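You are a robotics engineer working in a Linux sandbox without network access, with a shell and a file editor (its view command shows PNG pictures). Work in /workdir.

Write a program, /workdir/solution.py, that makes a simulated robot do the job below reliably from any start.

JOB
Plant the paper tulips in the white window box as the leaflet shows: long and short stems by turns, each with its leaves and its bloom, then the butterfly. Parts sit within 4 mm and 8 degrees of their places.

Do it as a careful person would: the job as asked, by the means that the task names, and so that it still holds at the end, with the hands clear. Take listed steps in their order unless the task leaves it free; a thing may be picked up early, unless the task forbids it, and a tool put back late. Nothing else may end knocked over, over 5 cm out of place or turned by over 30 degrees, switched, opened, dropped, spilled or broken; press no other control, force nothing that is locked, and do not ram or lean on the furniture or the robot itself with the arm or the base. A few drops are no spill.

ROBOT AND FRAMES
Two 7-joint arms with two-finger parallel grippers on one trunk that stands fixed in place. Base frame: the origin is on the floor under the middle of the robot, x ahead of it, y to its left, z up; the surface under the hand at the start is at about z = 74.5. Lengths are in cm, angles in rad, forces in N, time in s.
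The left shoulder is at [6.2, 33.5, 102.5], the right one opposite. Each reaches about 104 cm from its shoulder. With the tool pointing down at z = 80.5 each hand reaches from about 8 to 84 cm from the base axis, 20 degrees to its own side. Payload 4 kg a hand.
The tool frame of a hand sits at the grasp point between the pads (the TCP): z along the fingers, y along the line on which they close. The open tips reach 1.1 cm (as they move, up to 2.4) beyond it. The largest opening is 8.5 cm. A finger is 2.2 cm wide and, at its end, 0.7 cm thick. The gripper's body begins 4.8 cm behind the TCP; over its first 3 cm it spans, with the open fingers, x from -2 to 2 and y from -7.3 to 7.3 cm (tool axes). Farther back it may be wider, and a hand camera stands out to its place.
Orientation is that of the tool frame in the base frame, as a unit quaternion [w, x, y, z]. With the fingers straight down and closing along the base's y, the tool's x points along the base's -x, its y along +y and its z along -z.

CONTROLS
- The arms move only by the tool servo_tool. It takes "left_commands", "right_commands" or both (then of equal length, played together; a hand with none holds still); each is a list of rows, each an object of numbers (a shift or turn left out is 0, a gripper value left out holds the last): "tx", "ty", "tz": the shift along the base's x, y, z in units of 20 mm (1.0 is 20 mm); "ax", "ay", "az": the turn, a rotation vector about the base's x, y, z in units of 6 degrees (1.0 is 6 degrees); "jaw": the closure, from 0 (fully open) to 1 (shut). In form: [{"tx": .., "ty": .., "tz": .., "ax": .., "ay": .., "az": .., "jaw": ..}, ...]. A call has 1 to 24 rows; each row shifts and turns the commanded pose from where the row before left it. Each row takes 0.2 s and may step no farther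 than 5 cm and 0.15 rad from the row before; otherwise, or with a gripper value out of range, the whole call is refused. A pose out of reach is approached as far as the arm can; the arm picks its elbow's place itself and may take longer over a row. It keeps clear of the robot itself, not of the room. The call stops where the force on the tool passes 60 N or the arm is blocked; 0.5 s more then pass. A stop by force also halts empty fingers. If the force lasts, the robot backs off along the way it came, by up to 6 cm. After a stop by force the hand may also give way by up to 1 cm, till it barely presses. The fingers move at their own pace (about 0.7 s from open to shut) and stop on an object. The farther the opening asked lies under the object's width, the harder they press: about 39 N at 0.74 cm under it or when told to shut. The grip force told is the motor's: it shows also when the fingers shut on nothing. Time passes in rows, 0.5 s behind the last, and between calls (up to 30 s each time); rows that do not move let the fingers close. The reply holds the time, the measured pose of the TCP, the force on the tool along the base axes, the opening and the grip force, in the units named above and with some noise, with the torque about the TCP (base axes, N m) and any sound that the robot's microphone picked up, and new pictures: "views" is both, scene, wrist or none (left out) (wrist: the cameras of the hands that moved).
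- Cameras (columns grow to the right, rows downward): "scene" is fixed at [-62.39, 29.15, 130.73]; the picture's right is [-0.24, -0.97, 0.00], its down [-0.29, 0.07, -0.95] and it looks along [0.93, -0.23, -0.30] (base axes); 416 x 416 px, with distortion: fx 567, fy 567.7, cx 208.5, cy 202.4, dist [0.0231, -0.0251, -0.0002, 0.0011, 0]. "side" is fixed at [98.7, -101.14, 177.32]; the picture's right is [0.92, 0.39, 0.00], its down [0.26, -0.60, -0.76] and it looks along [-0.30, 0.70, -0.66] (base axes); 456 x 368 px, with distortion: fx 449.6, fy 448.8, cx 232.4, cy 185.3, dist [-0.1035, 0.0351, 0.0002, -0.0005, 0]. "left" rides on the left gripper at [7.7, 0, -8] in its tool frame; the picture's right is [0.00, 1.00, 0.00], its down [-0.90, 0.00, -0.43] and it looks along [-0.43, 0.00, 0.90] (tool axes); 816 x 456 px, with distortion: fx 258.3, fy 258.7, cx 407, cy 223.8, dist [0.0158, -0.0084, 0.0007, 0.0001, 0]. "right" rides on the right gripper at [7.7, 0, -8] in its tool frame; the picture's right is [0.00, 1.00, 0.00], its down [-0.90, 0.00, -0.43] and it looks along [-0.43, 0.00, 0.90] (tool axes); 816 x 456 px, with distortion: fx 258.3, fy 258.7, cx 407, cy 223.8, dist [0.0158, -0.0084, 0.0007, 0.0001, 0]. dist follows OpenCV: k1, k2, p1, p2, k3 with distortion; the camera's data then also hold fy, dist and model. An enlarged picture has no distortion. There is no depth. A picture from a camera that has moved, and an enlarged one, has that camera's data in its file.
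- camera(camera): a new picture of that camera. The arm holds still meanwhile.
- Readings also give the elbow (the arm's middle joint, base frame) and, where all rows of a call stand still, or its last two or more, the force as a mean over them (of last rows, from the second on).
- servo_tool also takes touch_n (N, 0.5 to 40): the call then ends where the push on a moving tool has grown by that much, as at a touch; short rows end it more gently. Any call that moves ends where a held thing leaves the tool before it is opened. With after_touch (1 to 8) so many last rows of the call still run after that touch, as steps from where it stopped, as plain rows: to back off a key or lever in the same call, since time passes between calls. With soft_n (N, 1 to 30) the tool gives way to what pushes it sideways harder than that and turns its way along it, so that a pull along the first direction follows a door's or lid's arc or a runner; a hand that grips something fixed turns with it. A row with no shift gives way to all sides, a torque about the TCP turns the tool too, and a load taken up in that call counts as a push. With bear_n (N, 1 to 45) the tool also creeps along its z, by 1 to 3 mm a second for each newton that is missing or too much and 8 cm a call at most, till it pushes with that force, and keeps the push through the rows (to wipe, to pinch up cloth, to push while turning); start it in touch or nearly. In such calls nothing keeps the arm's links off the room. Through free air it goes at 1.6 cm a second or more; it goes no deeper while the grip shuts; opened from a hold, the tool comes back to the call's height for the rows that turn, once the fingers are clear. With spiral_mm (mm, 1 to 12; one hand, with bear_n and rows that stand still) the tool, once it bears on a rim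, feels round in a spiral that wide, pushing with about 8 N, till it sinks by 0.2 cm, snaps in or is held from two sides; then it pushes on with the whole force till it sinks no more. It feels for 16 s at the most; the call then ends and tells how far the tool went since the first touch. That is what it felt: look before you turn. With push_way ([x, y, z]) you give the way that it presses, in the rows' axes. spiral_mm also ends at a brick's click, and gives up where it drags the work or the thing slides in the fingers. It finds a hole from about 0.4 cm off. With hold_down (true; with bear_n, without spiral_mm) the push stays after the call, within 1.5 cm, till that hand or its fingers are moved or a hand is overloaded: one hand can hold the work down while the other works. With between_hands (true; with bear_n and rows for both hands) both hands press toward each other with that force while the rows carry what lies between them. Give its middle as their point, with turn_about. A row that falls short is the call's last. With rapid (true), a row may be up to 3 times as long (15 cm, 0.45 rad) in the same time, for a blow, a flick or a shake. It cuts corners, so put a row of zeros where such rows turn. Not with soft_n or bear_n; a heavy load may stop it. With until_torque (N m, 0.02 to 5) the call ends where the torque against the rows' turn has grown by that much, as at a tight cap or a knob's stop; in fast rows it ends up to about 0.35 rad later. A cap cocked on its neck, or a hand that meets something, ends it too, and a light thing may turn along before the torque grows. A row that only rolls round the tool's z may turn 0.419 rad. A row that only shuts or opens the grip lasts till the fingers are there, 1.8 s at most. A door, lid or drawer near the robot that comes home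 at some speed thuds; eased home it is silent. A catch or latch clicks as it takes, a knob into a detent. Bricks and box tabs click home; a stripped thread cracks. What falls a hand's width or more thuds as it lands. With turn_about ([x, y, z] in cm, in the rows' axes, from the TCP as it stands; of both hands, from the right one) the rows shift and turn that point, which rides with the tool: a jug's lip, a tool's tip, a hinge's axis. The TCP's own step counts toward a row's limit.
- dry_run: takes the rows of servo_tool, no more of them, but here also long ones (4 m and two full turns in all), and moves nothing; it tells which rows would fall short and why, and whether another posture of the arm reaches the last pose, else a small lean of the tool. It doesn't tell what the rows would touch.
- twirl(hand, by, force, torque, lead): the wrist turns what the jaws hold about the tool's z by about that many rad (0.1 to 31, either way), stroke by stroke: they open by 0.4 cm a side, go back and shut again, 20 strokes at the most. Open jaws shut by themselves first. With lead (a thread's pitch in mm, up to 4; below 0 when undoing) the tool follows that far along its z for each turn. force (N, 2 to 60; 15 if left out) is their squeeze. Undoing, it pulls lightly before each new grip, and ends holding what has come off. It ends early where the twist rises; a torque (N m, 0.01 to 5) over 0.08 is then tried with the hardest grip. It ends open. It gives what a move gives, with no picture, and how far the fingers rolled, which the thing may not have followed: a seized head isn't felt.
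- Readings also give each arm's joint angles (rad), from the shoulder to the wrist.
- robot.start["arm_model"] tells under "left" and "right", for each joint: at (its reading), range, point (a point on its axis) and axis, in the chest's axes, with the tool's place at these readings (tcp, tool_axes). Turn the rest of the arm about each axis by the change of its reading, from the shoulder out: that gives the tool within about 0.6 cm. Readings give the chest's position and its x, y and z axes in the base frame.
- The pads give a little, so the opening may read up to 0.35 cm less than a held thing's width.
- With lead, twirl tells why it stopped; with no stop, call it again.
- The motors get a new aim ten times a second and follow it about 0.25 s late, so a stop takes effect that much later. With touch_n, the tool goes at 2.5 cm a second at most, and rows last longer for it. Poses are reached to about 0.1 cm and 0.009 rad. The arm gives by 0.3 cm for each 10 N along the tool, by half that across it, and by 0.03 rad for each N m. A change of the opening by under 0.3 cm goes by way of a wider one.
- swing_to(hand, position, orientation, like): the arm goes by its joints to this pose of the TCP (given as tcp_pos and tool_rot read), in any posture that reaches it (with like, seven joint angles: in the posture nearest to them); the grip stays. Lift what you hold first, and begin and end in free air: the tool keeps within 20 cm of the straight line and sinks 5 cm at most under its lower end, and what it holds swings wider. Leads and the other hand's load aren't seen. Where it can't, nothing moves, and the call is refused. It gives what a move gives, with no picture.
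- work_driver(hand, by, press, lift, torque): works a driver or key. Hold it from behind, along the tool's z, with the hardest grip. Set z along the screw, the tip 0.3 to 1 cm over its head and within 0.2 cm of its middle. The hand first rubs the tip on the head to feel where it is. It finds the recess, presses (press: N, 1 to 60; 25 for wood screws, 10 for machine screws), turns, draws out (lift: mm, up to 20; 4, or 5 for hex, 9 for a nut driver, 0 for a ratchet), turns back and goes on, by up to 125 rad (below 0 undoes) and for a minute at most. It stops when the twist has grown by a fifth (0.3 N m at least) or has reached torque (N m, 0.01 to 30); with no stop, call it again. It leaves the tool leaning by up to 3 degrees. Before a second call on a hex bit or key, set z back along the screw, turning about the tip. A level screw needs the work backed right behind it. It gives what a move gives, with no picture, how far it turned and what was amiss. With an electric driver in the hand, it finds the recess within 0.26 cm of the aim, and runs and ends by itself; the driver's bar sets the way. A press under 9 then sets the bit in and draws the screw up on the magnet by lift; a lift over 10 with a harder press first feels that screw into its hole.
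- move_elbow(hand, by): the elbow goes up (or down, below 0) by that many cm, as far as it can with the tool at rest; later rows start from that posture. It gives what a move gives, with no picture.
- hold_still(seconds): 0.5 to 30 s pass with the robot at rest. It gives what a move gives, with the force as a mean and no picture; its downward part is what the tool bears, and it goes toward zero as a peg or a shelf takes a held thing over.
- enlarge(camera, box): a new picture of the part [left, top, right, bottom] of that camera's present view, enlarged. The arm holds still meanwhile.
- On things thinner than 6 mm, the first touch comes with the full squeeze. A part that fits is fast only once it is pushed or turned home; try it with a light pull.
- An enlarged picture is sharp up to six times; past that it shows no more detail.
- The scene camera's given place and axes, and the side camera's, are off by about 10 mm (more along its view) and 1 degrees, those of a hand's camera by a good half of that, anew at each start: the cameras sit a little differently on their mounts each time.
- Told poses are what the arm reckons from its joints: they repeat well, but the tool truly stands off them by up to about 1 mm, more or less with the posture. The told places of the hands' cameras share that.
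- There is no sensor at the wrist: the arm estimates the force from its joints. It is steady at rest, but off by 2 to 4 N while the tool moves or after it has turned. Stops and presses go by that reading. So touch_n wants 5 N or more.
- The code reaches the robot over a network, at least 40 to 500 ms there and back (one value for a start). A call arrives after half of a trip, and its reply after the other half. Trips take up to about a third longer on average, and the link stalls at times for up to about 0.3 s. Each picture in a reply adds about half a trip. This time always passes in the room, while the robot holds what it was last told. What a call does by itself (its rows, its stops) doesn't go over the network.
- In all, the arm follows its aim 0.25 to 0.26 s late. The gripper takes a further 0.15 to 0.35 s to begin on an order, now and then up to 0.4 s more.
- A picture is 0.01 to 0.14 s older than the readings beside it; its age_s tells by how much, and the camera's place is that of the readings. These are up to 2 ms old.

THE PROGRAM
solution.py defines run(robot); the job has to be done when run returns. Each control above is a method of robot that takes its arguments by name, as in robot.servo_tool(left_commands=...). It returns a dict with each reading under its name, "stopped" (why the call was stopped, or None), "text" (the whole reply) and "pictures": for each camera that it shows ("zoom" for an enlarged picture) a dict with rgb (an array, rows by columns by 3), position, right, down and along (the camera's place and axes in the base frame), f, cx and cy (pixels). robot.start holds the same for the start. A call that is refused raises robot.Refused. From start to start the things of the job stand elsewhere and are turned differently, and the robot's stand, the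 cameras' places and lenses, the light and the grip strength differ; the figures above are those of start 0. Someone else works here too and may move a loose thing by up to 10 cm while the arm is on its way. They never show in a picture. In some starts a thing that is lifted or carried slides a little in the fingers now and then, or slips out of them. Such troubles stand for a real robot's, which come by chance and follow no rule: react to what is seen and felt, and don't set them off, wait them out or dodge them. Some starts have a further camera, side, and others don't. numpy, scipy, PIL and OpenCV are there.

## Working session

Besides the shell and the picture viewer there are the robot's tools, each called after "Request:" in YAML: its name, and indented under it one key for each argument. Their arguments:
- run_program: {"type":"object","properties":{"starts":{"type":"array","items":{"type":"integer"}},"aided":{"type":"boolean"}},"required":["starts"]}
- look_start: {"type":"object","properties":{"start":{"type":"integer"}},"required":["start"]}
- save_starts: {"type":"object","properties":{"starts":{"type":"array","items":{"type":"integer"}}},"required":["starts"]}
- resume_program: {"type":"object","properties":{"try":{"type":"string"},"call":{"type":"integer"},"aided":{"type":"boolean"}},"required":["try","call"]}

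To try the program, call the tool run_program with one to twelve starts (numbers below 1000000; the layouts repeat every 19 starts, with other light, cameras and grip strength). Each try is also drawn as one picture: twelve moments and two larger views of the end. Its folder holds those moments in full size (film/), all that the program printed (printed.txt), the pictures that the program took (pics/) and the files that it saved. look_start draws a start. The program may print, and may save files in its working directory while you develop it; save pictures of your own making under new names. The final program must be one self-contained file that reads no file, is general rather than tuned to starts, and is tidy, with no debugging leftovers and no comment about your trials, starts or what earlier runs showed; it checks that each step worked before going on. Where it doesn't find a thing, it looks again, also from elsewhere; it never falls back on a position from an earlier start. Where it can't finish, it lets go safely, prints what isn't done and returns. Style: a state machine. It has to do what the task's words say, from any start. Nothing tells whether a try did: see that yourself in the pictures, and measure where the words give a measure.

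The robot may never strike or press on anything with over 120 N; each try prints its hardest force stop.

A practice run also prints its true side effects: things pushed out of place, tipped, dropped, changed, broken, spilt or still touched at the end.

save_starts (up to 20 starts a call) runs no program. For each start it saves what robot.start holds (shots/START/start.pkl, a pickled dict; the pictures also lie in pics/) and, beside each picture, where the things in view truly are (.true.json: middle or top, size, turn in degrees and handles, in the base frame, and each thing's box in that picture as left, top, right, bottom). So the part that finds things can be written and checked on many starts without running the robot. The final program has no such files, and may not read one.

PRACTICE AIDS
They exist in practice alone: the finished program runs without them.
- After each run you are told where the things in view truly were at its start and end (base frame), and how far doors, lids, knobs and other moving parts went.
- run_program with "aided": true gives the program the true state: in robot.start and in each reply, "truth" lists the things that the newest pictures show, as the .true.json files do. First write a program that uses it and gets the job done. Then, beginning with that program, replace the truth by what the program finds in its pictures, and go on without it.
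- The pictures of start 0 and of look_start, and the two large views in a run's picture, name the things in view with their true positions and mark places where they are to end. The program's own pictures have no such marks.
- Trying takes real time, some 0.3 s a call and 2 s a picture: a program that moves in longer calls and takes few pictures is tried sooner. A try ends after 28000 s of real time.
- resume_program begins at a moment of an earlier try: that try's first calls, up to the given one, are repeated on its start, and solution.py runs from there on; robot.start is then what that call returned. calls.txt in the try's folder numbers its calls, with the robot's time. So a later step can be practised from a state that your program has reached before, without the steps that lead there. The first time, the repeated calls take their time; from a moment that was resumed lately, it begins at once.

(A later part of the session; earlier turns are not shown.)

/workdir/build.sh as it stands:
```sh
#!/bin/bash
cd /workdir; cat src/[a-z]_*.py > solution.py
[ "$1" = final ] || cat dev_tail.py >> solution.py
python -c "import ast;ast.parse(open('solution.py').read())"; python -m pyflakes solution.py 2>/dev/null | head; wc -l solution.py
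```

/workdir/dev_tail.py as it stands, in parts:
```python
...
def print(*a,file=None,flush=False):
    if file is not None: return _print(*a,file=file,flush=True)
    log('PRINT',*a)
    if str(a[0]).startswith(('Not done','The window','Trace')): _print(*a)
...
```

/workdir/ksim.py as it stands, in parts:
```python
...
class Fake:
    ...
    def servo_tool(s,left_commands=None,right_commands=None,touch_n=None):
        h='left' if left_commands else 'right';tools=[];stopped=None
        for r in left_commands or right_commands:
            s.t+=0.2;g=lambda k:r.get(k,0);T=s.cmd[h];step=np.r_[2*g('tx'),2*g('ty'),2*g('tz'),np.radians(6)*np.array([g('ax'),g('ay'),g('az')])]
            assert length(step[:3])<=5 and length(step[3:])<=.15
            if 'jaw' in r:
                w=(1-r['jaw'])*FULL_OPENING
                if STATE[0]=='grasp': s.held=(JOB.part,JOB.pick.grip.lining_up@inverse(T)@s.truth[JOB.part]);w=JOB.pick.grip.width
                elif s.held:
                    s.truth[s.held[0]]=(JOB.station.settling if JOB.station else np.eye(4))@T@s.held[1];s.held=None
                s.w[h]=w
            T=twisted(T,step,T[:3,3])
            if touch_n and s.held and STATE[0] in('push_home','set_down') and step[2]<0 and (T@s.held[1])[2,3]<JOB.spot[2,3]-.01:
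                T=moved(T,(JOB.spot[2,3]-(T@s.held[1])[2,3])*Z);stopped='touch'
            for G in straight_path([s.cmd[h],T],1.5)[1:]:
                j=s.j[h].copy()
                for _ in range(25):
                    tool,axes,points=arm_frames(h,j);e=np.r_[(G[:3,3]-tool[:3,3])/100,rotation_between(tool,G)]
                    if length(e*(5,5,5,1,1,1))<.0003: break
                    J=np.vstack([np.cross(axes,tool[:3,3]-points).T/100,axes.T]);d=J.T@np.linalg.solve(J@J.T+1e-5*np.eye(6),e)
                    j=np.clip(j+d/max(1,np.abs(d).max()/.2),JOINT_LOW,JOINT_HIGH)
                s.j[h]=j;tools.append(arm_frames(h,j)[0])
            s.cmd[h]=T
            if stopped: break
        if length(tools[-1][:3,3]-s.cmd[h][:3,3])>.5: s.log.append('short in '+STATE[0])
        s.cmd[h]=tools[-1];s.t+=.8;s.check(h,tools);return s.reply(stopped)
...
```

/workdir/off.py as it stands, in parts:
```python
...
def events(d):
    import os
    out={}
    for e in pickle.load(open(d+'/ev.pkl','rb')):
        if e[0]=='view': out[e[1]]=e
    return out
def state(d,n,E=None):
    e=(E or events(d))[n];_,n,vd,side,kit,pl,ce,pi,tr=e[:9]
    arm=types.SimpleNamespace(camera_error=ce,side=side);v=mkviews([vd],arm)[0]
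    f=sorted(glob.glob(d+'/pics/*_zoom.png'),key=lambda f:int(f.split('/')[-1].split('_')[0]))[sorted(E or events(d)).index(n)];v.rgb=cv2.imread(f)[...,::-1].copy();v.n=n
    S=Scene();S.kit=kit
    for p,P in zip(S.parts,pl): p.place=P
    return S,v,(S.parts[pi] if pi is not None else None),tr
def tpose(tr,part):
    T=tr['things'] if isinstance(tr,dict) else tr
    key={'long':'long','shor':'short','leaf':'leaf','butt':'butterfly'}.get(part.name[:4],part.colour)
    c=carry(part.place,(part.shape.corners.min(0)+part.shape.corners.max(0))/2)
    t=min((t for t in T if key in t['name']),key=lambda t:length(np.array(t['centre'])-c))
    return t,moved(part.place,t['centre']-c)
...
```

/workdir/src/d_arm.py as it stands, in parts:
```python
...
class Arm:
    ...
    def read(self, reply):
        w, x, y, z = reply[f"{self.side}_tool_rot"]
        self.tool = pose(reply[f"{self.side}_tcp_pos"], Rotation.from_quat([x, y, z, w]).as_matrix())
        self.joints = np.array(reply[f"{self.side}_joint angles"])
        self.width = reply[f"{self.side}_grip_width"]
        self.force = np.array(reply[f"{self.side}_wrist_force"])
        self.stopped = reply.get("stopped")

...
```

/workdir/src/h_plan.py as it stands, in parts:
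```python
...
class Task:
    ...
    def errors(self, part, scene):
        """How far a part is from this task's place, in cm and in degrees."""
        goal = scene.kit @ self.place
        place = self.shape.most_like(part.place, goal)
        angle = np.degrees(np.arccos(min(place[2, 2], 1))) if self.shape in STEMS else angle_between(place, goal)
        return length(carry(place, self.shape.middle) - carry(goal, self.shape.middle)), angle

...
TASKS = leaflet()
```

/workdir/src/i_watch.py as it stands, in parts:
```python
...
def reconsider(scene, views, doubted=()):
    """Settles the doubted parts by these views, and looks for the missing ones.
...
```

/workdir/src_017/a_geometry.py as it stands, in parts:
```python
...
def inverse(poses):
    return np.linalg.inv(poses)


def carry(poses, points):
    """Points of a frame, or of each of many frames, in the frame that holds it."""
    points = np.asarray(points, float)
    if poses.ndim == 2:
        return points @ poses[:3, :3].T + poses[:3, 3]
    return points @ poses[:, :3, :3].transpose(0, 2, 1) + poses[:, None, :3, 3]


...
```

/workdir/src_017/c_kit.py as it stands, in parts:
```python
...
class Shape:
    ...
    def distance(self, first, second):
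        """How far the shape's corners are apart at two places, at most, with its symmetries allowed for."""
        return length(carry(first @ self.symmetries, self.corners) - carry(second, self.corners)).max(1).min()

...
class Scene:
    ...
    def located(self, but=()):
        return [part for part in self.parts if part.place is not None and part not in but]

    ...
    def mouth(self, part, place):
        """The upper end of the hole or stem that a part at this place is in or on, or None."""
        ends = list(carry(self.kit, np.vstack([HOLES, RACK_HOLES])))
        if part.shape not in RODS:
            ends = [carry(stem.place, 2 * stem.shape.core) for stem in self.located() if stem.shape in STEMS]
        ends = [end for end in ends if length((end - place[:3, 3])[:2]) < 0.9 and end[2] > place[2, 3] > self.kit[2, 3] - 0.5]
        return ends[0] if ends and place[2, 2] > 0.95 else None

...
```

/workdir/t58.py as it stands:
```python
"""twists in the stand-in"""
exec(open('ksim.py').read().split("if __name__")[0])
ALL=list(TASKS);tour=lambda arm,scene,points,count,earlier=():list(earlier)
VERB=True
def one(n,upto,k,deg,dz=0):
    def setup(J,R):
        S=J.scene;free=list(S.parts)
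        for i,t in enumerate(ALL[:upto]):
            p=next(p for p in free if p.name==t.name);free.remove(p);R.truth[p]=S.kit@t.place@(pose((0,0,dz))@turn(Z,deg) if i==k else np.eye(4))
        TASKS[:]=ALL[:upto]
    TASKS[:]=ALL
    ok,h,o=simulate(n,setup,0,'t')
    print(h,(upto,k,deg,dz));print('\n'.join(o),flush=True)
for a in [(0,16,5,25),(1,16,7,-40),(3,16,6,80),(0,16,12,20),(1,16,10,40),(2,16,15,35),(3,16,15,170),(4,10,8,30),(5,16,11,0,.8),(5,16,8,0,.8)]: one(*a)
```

```bash
cd /workdir; cat runs/017_start6/log.txt | cut -c1-220 | grep -v "^   held\|^   stop" | head -150
```

```text
5 76s survey missing [] kit [60.79  1.85 75.44] -44.93 cam [-0.08  0.56  1.79] [-0.02  0.14 -0.05] cpu 53
34 76s choose long stem [-14.   -6.5   8. ] cost 0.1 right w 1.0 tilt 0 az 143 up 1.00 cpu 5
35 109s verify grasp err [ 0.17 -0.05  0.  ] tilt 0.3/0 yaw -63/-45.0 
36 121s grasp width 1.01 
43 127s bring aim goal tilt 0 az 30 
44 128s aim mouth [0.02 0.01 3.5 ] 
49 139s push_home release left [ 0.05  0.04 -0.06] f [-0.4 -0.1  1. ] 
51 143s release 1 [array([0.06, 0.  ])] err [ 0.19 -0.05 -0.02] tilt 0.0/0 yaw -60/-43.0 
54 143s choose long stem [-14.   -1.5   8. ] cost 0.3 right w 1.0 tilt 15 az 92 up 1.00 
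55 147s verify grasp err [ 0.14 -0.14  0.02] tilt 0.2/0 yaw -46/-45.0 
56 157s grasp width 1.01 
62 166s bring aim goal tilt 14 az 90 
63 167s aim mouth [0.14 0.07 3.5 ] 
71 181s push_home release left [0.11 0.02 0.01] f [-0.5 -0.2  1.2] 
73 186s release 1 [array([0.01, 0.  ])] err [ 0.18 -0.02  0.05] tilt 0.0/0 yaw -45/-45.0 
76 186s choose long stem [-14.    3.5   8. ] cost 0.3 right w 1.0 tilt 15 az 84 up 1.00 
77 189s verify grasp err [ 0.14 -0.08  0.07] tilt 0.2/0 yaw -46/-45.0 
78 199s grasp width 1.01 
84 211s bring aim goal tilt 15 az 91 
86 212s aim mouth [0.07 0.04 3.5 ] 
94 226s push_home release left [0.06 0.   0.04] f [ 0.1 -1.2  0.3] 
96 230s release 1 [array([0.04, 0.  ])] err [ 0.16 -0.09  0.08] tilt 0.0/0 yaw -45/-44.0 
99 230s choose short stem [-14.  -11.5   6.4] cost 0.1 right w 1.0 tilt 0 az 128 up 1.00 
100 235s verify grasp err [ 0.14 -0.1   0.06] tilt 0.2/0 yaw -47/-45.0 
101 244s grasp width 1.01 
107 251s bring aim goal tilt 0 az 142 
108 252s aim mouth [-0.   -0.01  3.5 ] 
116 266s push_home release left [0.03 0.02 0.03] f [-0.9 -0.1  1. ] 
118 270s release 1 [array([0.03, 0.  ])] err [ 0.18 -0.14  0.07] tilt 0.0/0 yaw -45/-43.0 
121 270s choose short stem [-14.  -16.5   6.4] cost 0.5 right w 1.0 tilt 15 az 37 up 1.00 
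122 275s verify grasp err [ 0.09 -0.11 -0.  ] tilt 0.3/0 yaw -31/-45.0 
123 285s grasp width 1.01 
129 292s bring aim goal tilt 15 az 29 
130 293s aim mouth [ 0.08 -0.08  3.5 ] 
132 303s insert try_again left [ 0.14 -0.11  4.39] f [-0.9 -0.9  0.3] 
PRINT the short stem did not go home
140 306s aim mouth [ 0.1  -0.07  3.5 ] 
148 320s push_home release left [ 0.1  -0.12  0.  ] f [-0.3  0.3  0.9] 
150 324s release 1 [array([0., 0.])] err [ 0.17 -0.1   0.04] tilt 0.0/0 yaw -45/-59.0 
153 324s choose leaf pair [ 50.5 -19.4   1.9] cost 0.4 right w 2.55 tilt 42 az 96 up 1.00 
154 330s verify grasp err [ 0.18 -0.07  0.04] tilt 0.2/0 yaw -37/-38.0 
155 337s grasp width 2.57 
163 348s bring aim goal tilt 42 az 88 
164 349s aim mouth [ 0.    0.   12.44] 
168 362s push_home release left [-0.02 -0.03 -0.03] f [ 1.2 -0.3 -0.2] 
170 366s release 1 [array([0.03, 0.44])] err [ 0.29 -0.15  0.01] tilt 0.0/0 yaw -45/-45.0 
173 366s choose leaf pair [13.6 -9.5  2.8] cost 0.9 right w 2.55 tilt 55 az 156 up 1.00 
174 371s verify grasp err [ 0.18 -0.09  0.06] tilt 0.1/0 yaw 21/21.0 
175 377s grasp width 2.57 
182 385s bring aim goal tilt 54 az 90 
183 386s aim mouth [0.   0.   9.53] 
191 401s push_home release left [ 0.07 -0.   -0.08] f [ 0.2 -0.3  0.5] 
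194 406s release 1 [array([0.08, 0.32])] err [ 0.18 -0.24 -0.04] tilt 0.0/0 yaw -45/-45.0 
197 406s choose leaf pair [ 32.2 -11.4   2.8] cost 0.9 right w 2.55 tilt 30 az 118 up 1.00 
198 410s verify grasp err [ 0.14 -0.07  0.06] tilt 0.2/0 yaw 164/164.0 
199 416s grasp width 2.57 
206 423s bring aim goal tilt 29 az 89 
207 424s aim mouth [ 0.    0.   12.51] 
215 441s push_home release left [-0.01 -0.09 -0.07] f [0.  0.5 1.3] 
218 445s release 1 [array([0.07, 0.36])] err [ 0.18 -0.12 -0.03] tilt 0.0/0 yaw 135/135.0 
221 445s choose leaf pair [ 39.5 -21.4   2.7] cost 1.1 right w 2.55 tilt 30 az 9 up 1.00 
222 449s verify choose err [ 0.16 -0.16  0.02] tilt 0.1/0 yaw -125/55.0 
223 449s choose -> inspect [('pink bloom', array([ 31.8, -18.6,   2.4]))] 
223 464s inspect missing [] 
230 464s choose leaf pair [ 39.4 -21.4   2.8] cost 1.1 right w 2.55 tilt 55 az 10 up 1.00 
231 470s verify choose err [ 0.16 -0.14  0.03] tilt 0.1/0 yaw -125/55.0 
232 470s choose -> inspect [('leaf pair', array([ 39.4, -21.4,   2.8]))] 
232 499s inspect missing [] 
244 499s choose leaf pair [ 39.4 -21.4   2.9] cost 1.2 right w 2.55 tilt 54 az 9 up 1.00 
247 507s verify grasp err [ 0.09 -0.2   0.17] tilt 0.1/0 yaw -127/55.0 
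248 513s grasp width 2.57 
255 524s bring aim goal tilt 54 az 88 
257 525s aim mouth [0.  0.  9.5] 
261 537s push_home release left [ 0.07  0.02 -0.02] f [ 0.  -0.7  1.1] 
264 542s release 1 [array([0.02, 0.48])] err [ 0.17 -0.2   0.02] tilt 0.0/0 yaw -44/135.0 
267 542s choose leaf pair [47.6 -8.8  2.7] cost 2.6 right w 2.55 tilt 41 az -5 up 1.00 
268 546s verify choose err [ 0.2  -0.2   0.03] tilt 0.3/0 yaw -154/26.0 
269 546s choose -> inspect [('leaf pair', array([47.7, -8.9,  2.8]))] 
269 566s inspect missing [] 
279 566s choose leaf pair [47.7 -8.9  2.9] cost 2.6 right w 2.55 tilt 42 az -7 up 1.00 
280 570s verify grasp err [ 0.16 -0.26  0.1 ] tilt 0.0/0 yaw -154/26.0 
281 576s grasp width 2.54 
   FORCED DROP leaf pair [45.2 -8.4 14.4]
288 584s bring SETBACK stopped on the way (forced drop)
PRINT bring: stopped on the way (forced drop)
294 590s choose -> inspect [('leaf pair', array([47.7, -9.1, 11.4]))] 
294 603s inspect missing [] cpu 4
301 603s choose leaf pair [ 48.  -11.    1.6] cost 1.2 right w 2.55 tilt 27 az 75 up 0.16 
304 613s verify grasp err [ 0.07 -0.13 -0.13] tilt 82.6/78 yaw 3/4.0 
305 619s grasp width 2.57 
   refused 314 swing_to it found no way there; nothing moved
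   refused 315 swing_to it found no way there; nothing moved
311 638s bring aim goal tilt 68 az 90 
318 639s aim mouth [ 0.   -0.   12.54] 
326 656s push_home release left [0.06 0.03 0.02] f [ 0.8 -1.1  1.5] 
329 660s release 1 [array([0.02, 0.23])] err [ 0.16 -0.29  0.05] tilt 0.0/0 yaw 135/135.0 
332 660s choose yellow bloom [ -2.9 -17.1   2.3] cost 0.7 right w 3.55 tilt 14 az 65 up 1.00 
333 664s verify choose err [ 0.15 -0.02 -0.04] tilt 0.1/0 yaw 110/110.0 
334 664s choose -> inspect [('yellow bloom', array([ -3. , -17.1,   2.3]))] 
334 690s inspect missing ['long stem'] cpu 3
347 690s choose -> hunt [] 
347 709s hunt missing ['long stem'] cpu 12
356 709s choose -> hunt [] 
356 748s hunt missing ['long stem'] cpu 18
367 748s choose -> hunt [] 
367 810s hunt missing ['long stem'] cpu 32
380 810s choose SETBACK no way to fetch a long stem
PRINT choose: no way to fetch a long stem
380 810s choose yellow bloom [ -2.9 -17.2   2.5] cost 0.7 right w 3.55 tilt 15 az 65 up 1.00 
381 844s verify grasp err [ 0.21 -0.1   0.04] tilt 0.1/0 yaw 110/110.0 
382 850s grasp width 3.63 
   sound 391 ['heard: thud']
   FORCED DROP yellow bloom [ 0.7 -9.4 19.6]
389 860s bring SETBACK stopped on the way (forced drop)
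PRINT bring: stopped on the way (forced drop)
395 864s choose -> inspect [('yellow bloom', array([ 0.9, -9.1, 18.3]))] 
395 886s inspect missing [] cpu 6
405 886s choose yellow bloom [-2.  -7.4  1.7] cost 10.8 right w 3.55 tilt 16 az 143 up 0.02 cpu 6
406 901s verify grasp err [ 0.21 -0.02  0.1 ] tilt 88.5/87 yaw 91/97.0 
407 907s grasp width 3.51 
413 912s bring aim stage [ -4.2 -12.1   2.5] up 0.05 tilt 17 az 136 
418 922s release 1 [] err [ 0.18 -0.44 -0.05] tilt 87.0/87 yaw 95/92.0 
421 922s choose -> inspect [('yellow bloom', array([ -6. , -10.5,   1.6])), ('butterfly', array([-19.3,  -4.6,   0.7]))] 
421 945s inspect missing ['long stem'] 
430 945s choose -> hunt [] 
430 965s hunt missing ['long stem'] cpu 25
439 965s choose -> hunt [] 
439 1015s hunt missing ['long stem'] cpu 25
450 1015s choose -> hunt [] 
450 1066s hunt missing ['long stem'] cpu 31
461 1066s choose yellow bloom [ -6.3 -10.1   1.6] cost 0.8 right w 3.55 tilt 27 az -40 up 0.04 
462 1099s verify grasp err [ 0.17 -0.05  0.08] tilt 86.9/87 yaw 87/92.0 
463 1105s grasp width 3.47 
   FORCED DROP yellow bloom [ 5.5 -1.5 29.9]
469 1124s bring SETBACK stopped on the way (forced drop)
PRINT bring: stopped on the way (forced drop)
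478 1128s choose -> inspect [('yellow bloom', array([ 5.5, -0. , 29.4]))] 
478 1152s inspect missing ['long stem'] cpu 9
490 1152s choose -> hunt [] 
490 1196s hunt missing ['long stem'] cpu 11
504 1196s choose -> hunt [] 
504 1232s hunt missing ['long stem'] cpu 9
515 1232s choose -> hunt [] 
515 1269s hunt missing ['long stem'] cpu 19
527 1269s choose purple bloom [ 3.  -9.5  2.4] cost 0.5 right w 3.55 tilt 44 az 109 up 1.00 
528 1288s verify grasp err [ 0.19 -0.12  0.03] tilt 0.1/0 yaw 64/-27.0 
529 1296s grasp width 3.55 
537 1303s bring aim goal tilt 45 az 89 
   FORCED DROP purple bloom [16.4 -1.  18.7]
538 1310s aim mouth [0. 0. 2.] 
```

```bash
cd /workdir; python - <<'EOF'
s=open('ksim.py').read()
s=s.replace("STATE[0] in('push_home','set_down') and step[2]<0","STATE[0] in('push_home','set_down','put_down') and step[2]<0")
open('ksim.py','w').write(s)
s=open('t58.py').read()
s=s[:s.index('for a in [')]+"for a in [(1,16,7,-40),(3,16,6,80),(1,16,10,40),(1,16,7,15),(3,16,6,-15),(1,16,10,15),(5,16,11,-12)]: one(*a)\n"
open('t58.py','w').write(s)
EOF
OMP_NUM_THREADS=1 timeout 550 python t58.py
```

```text
OK  L1t picks 4 t 130 swings 2 gap (0.78, 'push_home', 'leaf pair') carry n 179 z 22/37 off 0.00 cpu 12  (16, 7, -40, 0)
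  pick pink bloom[11  0 17] r c4.9 w3.5 t45 a0 CLEAR
    -> [ 34 -10   0] up1.0 t44 a56
  pick leaf pair[11  0  7] r c7.7 w1.5 t70 a75 CLEAR
    -> [ 24 -10   0] up1.0 t70 a75
  pick leaf pair[ 24 -11   3] r c1.6 w2.5 t55 a49
  pick pink bloom[ 34 -11   2] r c0.5 w3.5 t44 a57
BAD L3t picks 4 t 122 swings 0 gap (0.17, 'bring', 'leaf pair') carry n 99 z 21/33 off 0.00 cpu 23  (16, 6, 80, 0)
  pick yellow bloom[ 6  0 14] r c5.4 w3.5 t0 a0 CLEAR
    -> [ -6 -10   0] up1.0 t0 a177
  pick leaf pair[5 0 7] r c9.8 w3.3 t70 a89 CLEAR
    -> ORIGIN[6 0 4] up1.0 t69 a90
  pick leaf pair[6 0 7] r c14.8 w3.3 t70 a89 CLEAR
    -> ORIGIN[6 0 4] up1.0 t69 a90
  pick yellow bloom[ -6 -10   2] r c0.9 w3.5 t0 a82
choose: no way to fetch a leaf pair
Not done: leaf pair at hole 2
OK  L1t picks 3 t 98 swings 0 gap (0.92, 'grasp', 'yellow bloom') carry n 133 z 19/28 off 0.00 cpu 12  (16, 10, 40, 0)
  pick yellow bloom[ 5  0 14] r c8.1 w3.7 t12 a44 CLEAR
    -> [ 34 -11   0] up1.0 t11 a45
  pick yellow bloom[ 34 -11   2] r c10.6 w3.5 t44 a39
    -> [ 10 -11   0] up1.0 t44 a56
  pick yellow bloom[ 10 -10   2] l c5.9 w3.5 t0 a-176
OK  L1t picks 1 t 37 swings 2 gap (0.28, 'grasp', 'leaf pair') carry n 0 z 0/0 off 0.00 cpu 0  (16, 7, 15, 0)
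  pick leaf pair[11  0  7] r c3.5 w2.5 t80 a105
OK  L3t picks 1 t 32 swings 0 gap (0.28, 'grasp', 'leaf pair') carry n 0 z 0/0 off 0.00 cpu 0  (16, 6, -15, 0)
  pick leaf pair[6 0 7] r c3.7 w2.5 t80 a75
OK  L1t picks 1 t 40 swings 4 gap (0.42, 'grasp', 'yellow bloom') carry n 0 z 0/0 off 0.00 cpu 0  (16, 10, 15, 0)
  pick yellow bloom[ 5  0 14] r c3.2 w3.5 t89 a105
OK  L5t picks 1 t 39 swings 4 gap (0.51, 'grasp', 'purple bloom') carry n 0 z 0/0 off 0.00 cpu 0  (16, 11, -12, 0)
  pick purple bloom[17  0 14] r c2.9 w3.5 t89 a78
```

```bash
cd /workdir; cat > t59.py <<'EOF'
"""reconsider on recorded inspect views: dir a b"""
exec(open('off.py').read())
def go(d,a,b,names=None):
    E=events(d);ns=[n for n in sorted(E) if a<n<=b]
    S,_,_,tr=state(d,ns[0],E);V=[state(d,n,E)[1] for n in ns]
    tr=E[ns[-1]][8]
    planted=[p for p in S.located() if S.mouth(p,p.place) is not None]
    old={p:p.place for p in S.located()}
    t0=time.process_time()
    reconsider(S,V,planted)
    print(d,ns,'cpu %.0f'%(time.process_time()-t0))
    for p in planted:
        if p.place is None: print('  LOST',p.name);continue
        try: t,P=tpose(tr,p)
        except Exception: t=None
        k=[np.array(T.errors(p,S)) for T in TASKS if T.name==p.name and T.errors(p,S)[0]<3]
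        print('  ',p.name,carry(inverse(S.kit),p.middle).round(1),'moved %.2f'%p.shape.distance(old[p],p.place),len(p.sights),k,t and (t['yaw'],t['tilt']))
a=sys.argv
for r in a[2:]: go(a[1],*map(int,r.split(':')))
EOF
OMP_NUM_THREADS=1 timeout 550 python t59.py runs/017_start6 333:347 421:430; grep -n "inspect" runs/017_start3/log.txt | head -20
```

```text
runs/017_start6 [334, 339, 341, 347] cpu 3
   long stem [22.  -0.   9.1] moved 0.00 1 [array([0.04, 0.  ])] (-35.0, 2)
   long stem [ 0. -0.  9.] moved 0.00 1 [array([0.06, 0.  ])] (-37.0, 1)
   long stem [11.  -0.   9.1] moved 0.00 0 [array([0.01, 0.  ])] (-45.0, 0)
   short stem [16.5 -0.   7.5] moved 0.00 0 [array([0., 0.])] (-58.0, 1)
   short stem [ 5.5 -0.   7.5] moved 0.00 1 [array([0.03, 0.  ])] (-41.0, 1)
   leaf pair [0.  0.  7.2] moved 0.00 3 [array([0.03, 0.44])] (-45.0, 0)
   leaf pair [11.  -0.   7.2] moved 0.00 2 [array([0.07, 0.36])] (135.0, 0)
   leaf pair [5.5 0.  7.2] moved 0.00 2 [array([0.08, 0.32])] (-45.0, 0)
   leaf pair [16.5  0.   7.3] moved 0.00 1 [array([0.02, 0.48])] (135.0, 0)
   leaf pair [22.  -0.   7.3] moved 0.00 1 [array([0.02, 0.23])] (135.0, 0)
runs/017_start6 [424, 426, 430] cpu 3
   long stem [22.  -0.   9.1] moved 0.00 1 [array([0.03, 0.  ])] (-35.0, 2)
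   long stem [ 0. -0.  9.] moved 0.00 1 [array([0.06, 0.  ])] (-37.0, 1)
   long stem [11.  -0.   9.1] moved 0.00 1 [array([0.01, 0.  ])] (-45.0, 0)
   short stem [16.5 -0.   7.5] moved 0.00 0 [array([0., 0.])] (-58.0, 1)
   short stem [ 5.5 -0.   7.5] moved 0.00 0 [array([0.03, 0.  ])] (-41.0, 1)
   leaf pair [0.  0.  7.2] moved 0.00 2 [array([0.03, 0.44])] (-45.0, 0)
   leaf pair [11.  -0.   7.2] moved 0.00 1 [array([0.07, 0.36])] (135.0, 0)
   leaf pair [5.5 0.  7.2] moved 0.00 1 [array([0.08, 0.32])] (-45.0, 0)
   leaf pair [16.5  0.   7.3] moved 0.00 1 [array([0.02, 0.48])] (135.0, 0)
   leaf pair [22.  -0.   7.3] moved 0.00 1 [array([0.02, 0.23])] (135.0, 0)
10:50 132s choose -> inspect [('long stem', array([ 0.1,  0. , 16.1]))] 
11:50 143s inspect missing [] 
125:308 604s choose -> inspect [('yellow bloom', array([ 2.8, -2.7, 21.9]))] 
126:308 626s inspect missing [] cpu 4
127:318 626s choose -> inspect [('leaf pair', array([-0. , -0. ,  7.3]))] 
128:318 642s inspect missing [] 
138:345 682s choose -> inspect [('leaf pair', array([5.5, 0. , 7.4]))] 
139:345 718s inspect missing [] 
164:395 802s choose -> inspect [('leaf pair', array([37. ,  0.8, 31.9])), ('pink bloom', array([ 28.6, -20.7,   2.4]))] 
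165:395 850s inspect missing [] cpu 3
166:409 850s choose -> inspect [('leaf pair', array([34. ,  1.2,  1.8]))] 
167:409 867s inspect missing [] 
177:430 894s choose -> inspect [('leaf pair', array([22. ,  0. ,  7.2])), ('leaf pair', array([ 34. , -10.5,   1.6]))] 
178:430 905s inspect missing [] cpu 7
181:439 935s choose -> inspect [('long stem', array([22. , -0. ,  9.2]))] 
182:439 949s inspect missing ['long stem', 'short stem'] cpu 12
207:495 1142s choose -> inspect [('leaf pair', array([24.2,  0.6, 18.6]))] 
208:495 1175s inspect missing ['long stem', 'leaf pair'] cpu 22
223:560 1401s choose -> inspect [('leaf pair', array([37. , -0.5,  4.5]))] 
224:560 1423s inspect missing ['long stem', 'leaf pair', 'leaf pair'] cpu 21
```

```bash
cd /workdir; OMP_NUM_THREADS=1 timeout 550 python t59.py runs/017_start3 308:318 318:328 345:359 439:450; sed -n 120,145p runs/017_start3/log.txt | cut -c1-200
```

```text
runs/017_start3 [311, 313, 318] cpu 1
   long stem [11.  -0.   9.1] moved 0.00 2 [array([0.05, 0.  ])] (-87.0, 0)
   long stem [22.  -0.   9.2] moved 0.00 1 [array([0.11, 0.  ])] (-123.0, 0)
   long stem [ 0. -0.  9.] moved 0.00 0 [array([0.03, 0.  ])] (-104.0, 0)
   short stem [ 5.5 -0.   7.5] moved 0.00 0 [array([0., 0.])] (-77.0, 0)
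   short stem [16.5 -0.   7.5] moved 0.00 1 [array([0.02, 0.  ])] (-79.0, 2)
   leaf pair [16.5 -0.   7.3] moved 0.13 3 [array([0.01, 2.12])] (88.0, 0)
   leaf pair [-0.  -0.   7.3] moved 1.12 3 [array([ 0.  , 18.44])] (72.0, 0)
   leaf pair [22.   0.   7.2] moved 0.00 3 [array([0.06, 0.21])] (89.0, 0)
   leaf pair [11.  -0.   7.2] moved 0.00 3 [array([0.06, 0.24])] (-90.0, 0)
   leaf pair [5.5 0.  7.4] moved 2.57 3 [array([ 0.13, 43.12])] (137.0, 0)
runs/017_start3 [321, 323, 325, 327] cpu 2
   long stem [11.  -0.   9.1] moved 0.00 3 [array([0.05, 0.  ])] (-87.0, 0)
   long stem [22.  -0.   9.2] moved 0.00 4 [array([0.11, 0.  ])] (-123.0, 0)
   long stem [ 0. -0.  9.] moved 0.00 4 [array([0.03, 0.  ])] (-104.0, 0)
   short stem [ 5.5 -0.   7.5] moved 0.00 2 [array([0., 0.])] (-77.0, 0)
   short stem [16.5 -0.   7.5] moved 0.00 2 [array([0.02, 0.  ])] (-79.0, 2)
   leaf pair [16.5 -0.   7.3] moved 0.14 2 [array([0.05, 2.42])] (88.0, 0)
   leaf pair [-0.  -0.   7.3] moved 0.00 4 [array([ 0.  , 18.44])] (72.0, 0)
   leaf pair [22.   0.   7.2] moved 0.00 4 [array([0.06, 0.21])] (89.0, 0)
   leaf pair [11.  -0.   7.2] moved 0.00 4 [array([0.06, 0.24])] (-90.0, 0)
   leaf pair [5.5 0.  7.3] moved 0.23 4 [array([ 0.07, 46.74])] (137.0, 0)
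runs/017_start3 [350, 354, 359] cpu 1
   long stem [11.  -0.   9.1] moved 0.00 1 [array([0.05, 0.  ])] (-87.0, 0)
   long stem [22.  -0.   9.2] moved 0.00 3 [array([0.11, 0.  ])] (-123.0, 0)
   long stem [ 0. -0.  9.] moved 0.00 3 [array([0.03, 0.  ])] (-104.0, 0)
   short stem [ 5.5 -0.   7.5] moved 0.00 1 [array([0., 0.])] (-77.0, 0)
   short stem [16.5 -0.   7.5] moved 0.00 2 [array([0.02, 0.  ])] (-79.0, 2)
   leaf pair [16.5 -0.   7.4] moved 0.13 3 [array([0.09, 2.29])] (88.0, 0)
   leaf pair [-0.  -0.   7.3] moved 0.00 3 [array([0.06, 0.07])] (90.0, 0)
   leaf pair [22.   0.   7.2] moved 0.00 3 [array([0.06, 0.21])] (89.0, 0)
   leaf pair [11.  -0.   7.2] moved 0.00 3 [array([0.06, 0.24])] (-90.0, 0)
   leaf pair [5.5 0.  7.4] moved 0.00 3 [array([ 0.13, 43.12])] (137.0, 0)
runs/017_start3 [442, 444, 446, 449] cpu 1
   long stem [11.  -0.   9.1] moved 0.00 1 [array([0.05, 0.  ])] (-84.0, 0)
   long stem [22.  -0.   9.2] moved 0.00 0 [array([0.11, 0.  ])] (-121.0, 0)
   long stem [ 0. -0.  9.] moved 0.00 2 [array([0.03, 0.  ])] (-101.0, 0)
   short stem [ 5.5 -0.   7.5] moved 0.00 1 [array([0., 0.])] (-74.0, 0)
   short stem [16.5 -0.   7.5] moved 0.00 1 [array([0.02, 0.  ])] (-76.0, 0)
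   leaf pair [-0.  -0.   7.3] moved 0.00 1 [array([0.06, 0.07])] (93.0, 0)
295 589s grasp width 3.58 
   held 302 68/3 1.00 foot [0.03 0.01 0.02] rot [0.3 0.1 0. ] err [0.05 0.05 0.07] tilt 0.4/1 yaw 66/155.0
   FORCED DROP yellow bloom [ 3.7 -2.8 23. ]
302 599s bring SETBACK stopped on the way (forced drop)
PRINT bring: stopped on the way (forced drop)
308 604s choose -> inspect [('yellow bloom', array([ 2.8, -2.7, 21.9]))] 
308 626s inspect missing [] cpu 4
318 626s choose -> inspect [('leaf pair', array([-0. , -0. ,  7.3]))] 
318 642s inspect missing [] 
325 642s choose leaf pair [-0.  -0.   7.3] cost 0.8 right w 2.55 tilt 55 az 72 up 1.00 
326 648s verify grasp err [0.06 0.04 0.07] tilt 0.0/0 yaw 72/72.0 
327 654s grasp width 2.56 
   held 335 74/2 0.94 foot [-0.04  0.01 -0.  ] rot [ 0.1 -0.4 -0.1] err [ 0.05 -0.02 -0.03] tilt 0.5/0 yaw 71/71.0
335 664s bring aim goal tilt 55 az 90 
   held 338 75/4 0.98 foot [-0.06  0.   -0.01] rot [ 0.1 -0.4 -0.2] err [ 0.06 -0.05 -0.  ] tilt 0.5/0 yaw 90/90.0
336 665s aim mouth [ 0.    0.   12.47] 
340 677s push_home release left [-0.01  0.03  0.06] f [-0.6 -0.1  0. ] 
342 682s release 1 [array([0.06, 0.07])] err [0.16 0.04 0.08] tilt 0.0/0 yaw 90/90.0 
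345 682s choose -> inspect [('leaf pair', array([5.5, 0. , 7.4]))] 
345 718s inspect missing [] 
359 718s choose leaf pair [5.5 0.  7.3] cost 8.5 right w 2.55 tilt 0 az 0 up 1.00 cpu 17
361 750s verify grasp err [0.06 0.04 0.09] tilt 0.0/0 yaw -43/137.0 
362 756s grasp width 2.53 
   held 369 55/1 0.59 foot [ 0.02 -0.49  0.05] rot [ 1.2 -0.1 13.5] err [-0.01  0.11  0.08] tilt 1.2/0 yaw -44/137.0
   refused 371 swing_to it found no way there; nothing moved
   refused 372 swing_to it found no way there; nothing moved
```

```bash
cd /workdir; (OMP_NUM_THREADS=1 timeout 560 python t47.py 100:112 > tmp/o1.txt 2>&1 &  OMP_NUM_THREADS=1 timeout 560 python t47.py 112:124 > tmp/o2.txt 2>&1; wait); cut -c1-190 tmp/o1.txt tmp/o2.txt
```

```text
OK  L14d100 picks 1 t 42  gap (1.25, 'grasp', 'orange bloom')  orange bloom k14 rest0 at [23 -9  2] ax [0. 0. 1.] cpu 0 
OK  L5d101 picks 2 t 71  gap (0.31, 'grasp', 'butterfly')  butterfly k15 rest3 at [  9 -11   1] ax [ 0.6 -0.8  0. ] cpu 29 
OK  L8d102 picks 1 t 41  gap (1.77, 'release', 'short stem')  short stem k3 rest1 at [-3 -5  0] ax [ 0.4 -0.9  0. ] cpu 1 
OK  L10d103 picks 1 t 47  gap (0.75, 'push_home', 'leaf pair')  leaf pair k9 rest0 at [-5 10  3] ax [0. 0. 1.] cpu 1 
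OK  L13d104 picks 2 t 78  gap (-0.35, 'grasp', 'orange bloom')  orange bloom k14 rest1 at [28  7  2] ax [ 0.1 -1.   0. ] cpu 6 
OK  L5d105 picks 3 t 106  gap (0.72, 'bring', 'purple bloom')  purple bloom k11 rest2 at [15  7  3] ax [ 0.  0. -1.] cpu 15 
OK  L10d106 picks 2 t 107  gap (0.98, 'grasp', 'butterfly')  butterfly k15 rest1 at [ 12 -10   1] ax [ 1.  -0.1  0.1] cpu 31 {'heldswing': 5}
OK  L2d107 picks 2 t 77  gap (0.99, 'bring', 'purple bloom')  purple bloom k11 rest2 at [ 42 -14   3] ax [ 0.  0. -1.] cpu 7 
OK  L0d108 picks 3 t 108  gap (0.98, 'grasp', 'orange bloom')  orange bloom k14 rest2 at [-5  6  3] ax [ 0.  0. -1.] cpu 16 
OK  L10d109 picks 1 t 41  gap (1.16, 'release', 'yellow bloom')  yellow bloom k10 rest0 at [-6  7  2] ax [0. 0. 1.] cpu 0 
OK  L11d110 picks 3 t 99  gap (-0.46, 'bring', 'butterfly')  butterfly k15 rest3 at [  9 -16   1] ax [ 0.5 -0.9  0. ] cpu 27 
OK  L9d111 picks 1 t 44  gap (1.81, 'release', 'short stem')  short stem k3 rest1 at [3 1 5] ax [-1. -0.  0.] cpu 1 
OK  L3d112 picks 1 t 54  gap (1.64, 'grasp', 'long stem')  long stem k2 rest1 at [-1  2  5] ax [-1.  0.  0.] cpu 1 
OK  L5d113 picks 1 t 44  gap (0.75, 'grasp', 'long stem')  long stem k2 rest1 at [-22   9   0] ax [0.6 0.8 0. ] cpu 1 
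OK  L3d114 picks 2 t 70  gap (0.99, 'grasp', 'red bloom')  red bloom k12 rest2 at [21 -7  3] ax [ 0.  0. -1.] cpu 7 
OK  L11d115 picks 1 t 41  gap (1.06, 'grasp', 'red bloom')  red bloom k12 rest0 at [29  0  7] ax [0. 0. 1.] cpu 0 
OK  L4d116 picks 1 t 42  gap (1.78, 'release', 'short stem')  short stem k3 rest1 at [22 -8  0] ax [-0.8 -0.6  0. ] cpu 1 
OK  L2d117 picks 3 t 138  gap (0.54, 'push_home', 'butterfly')  butterfly k15 rest1 at [39 -2  1] ax [0.9 0.4 0.1] cpu 62 
OK  L7d118 picks 3 t 107  gap (0.54, 'bring', 'butterfly')  butterfly k15 rest2 at [-18   3   1] ax [-0.2  1.   0. ] cpu 40 {'heldswing': 3}
OK  L8d119 picks 3 t 112  gap (0.2, 'bring', 'butterfly')  butterfly k15 rest2 at [  9 -12   1] ax [0.3 0.9 0. ] cpu 33 
OK  L6d120 picks 2 t 89  gap (0.58, 'bring', 'orange bloom')  orange bloom k14 rest2 at [ 0 -6  3] ax [ 0.  0. -1.] cpu 8 {'refused': 3}
OK  L5d121 picks 2 t 71  gap (0.26, 'grasp', 'purple bloom')  purple bloom k11 rest0 at [5 7 2] ax [0. 0. 1.] cpu 8 
OK  L16d122 picks 1 t 44  gap (1.24, 'push_home', 'orange bloom')  orange bloom k14 rest0 at [31 -9  2] ax [0. 0. 1.] cpu 0 
OK  L0d123 picks 2 t 90  gap (0.51, 'release', 'red bloom')  red bloom k12 rest1 at [17  8  2] ax [0.2 1.  0. ] cpu 8 
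```

```bash
cd /workdir; ls runs | tr '\n' ' '; cat brief.sh; sed -i 's/DROPS=4/DROPS=0/' dev_tail.py; ./build.sh; du -sh runs; df -h /workdir | tail -1
```

```text
002_start9 003_start9 004_start9 005_start9 006_start9 007_start9 008_start0 008_start9 009_start9 010_start0 010_start3 011_start1 011_start10 011_start13 011_start14 011_start16 011_start17 011_start2 011_start7 011_start8 011_start9 012_start0 012_start12 012_start5 013_start0 013_start1 013_start10 013_start13 013_start2 013_start3 013_start5 013_start6 013_start7 013_start8 014_start0 014_start11 014_start14 014_start15 014_start16 014_start4 015_start10 015_start12 015_start13 015_start4 015_start8 015_start9 016_start1 016_start2 016_start3 016_start5 016_start6 016_start7 017_start1 017_start17 017_start18 017_start2 017_start3 017_start6 #!/bin/bash
# only the unusual lines of a run's log
for d in "$@"; do echo "== $d"; grep -v "^   held\|^   stop.*changed by as much\| aim \| grasp width\| push_home release\|verify grasp\|bring aim goal\|cost [01]\.\| release 1 \[array(\[0\.[01]\| lift \| take_arm\| approach" $d/log.txt | cut -c1-${W:-170}; done
2573 solution.py
3.0G	runs
/dev/vda        252G  4.5G   77G   6% /
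```

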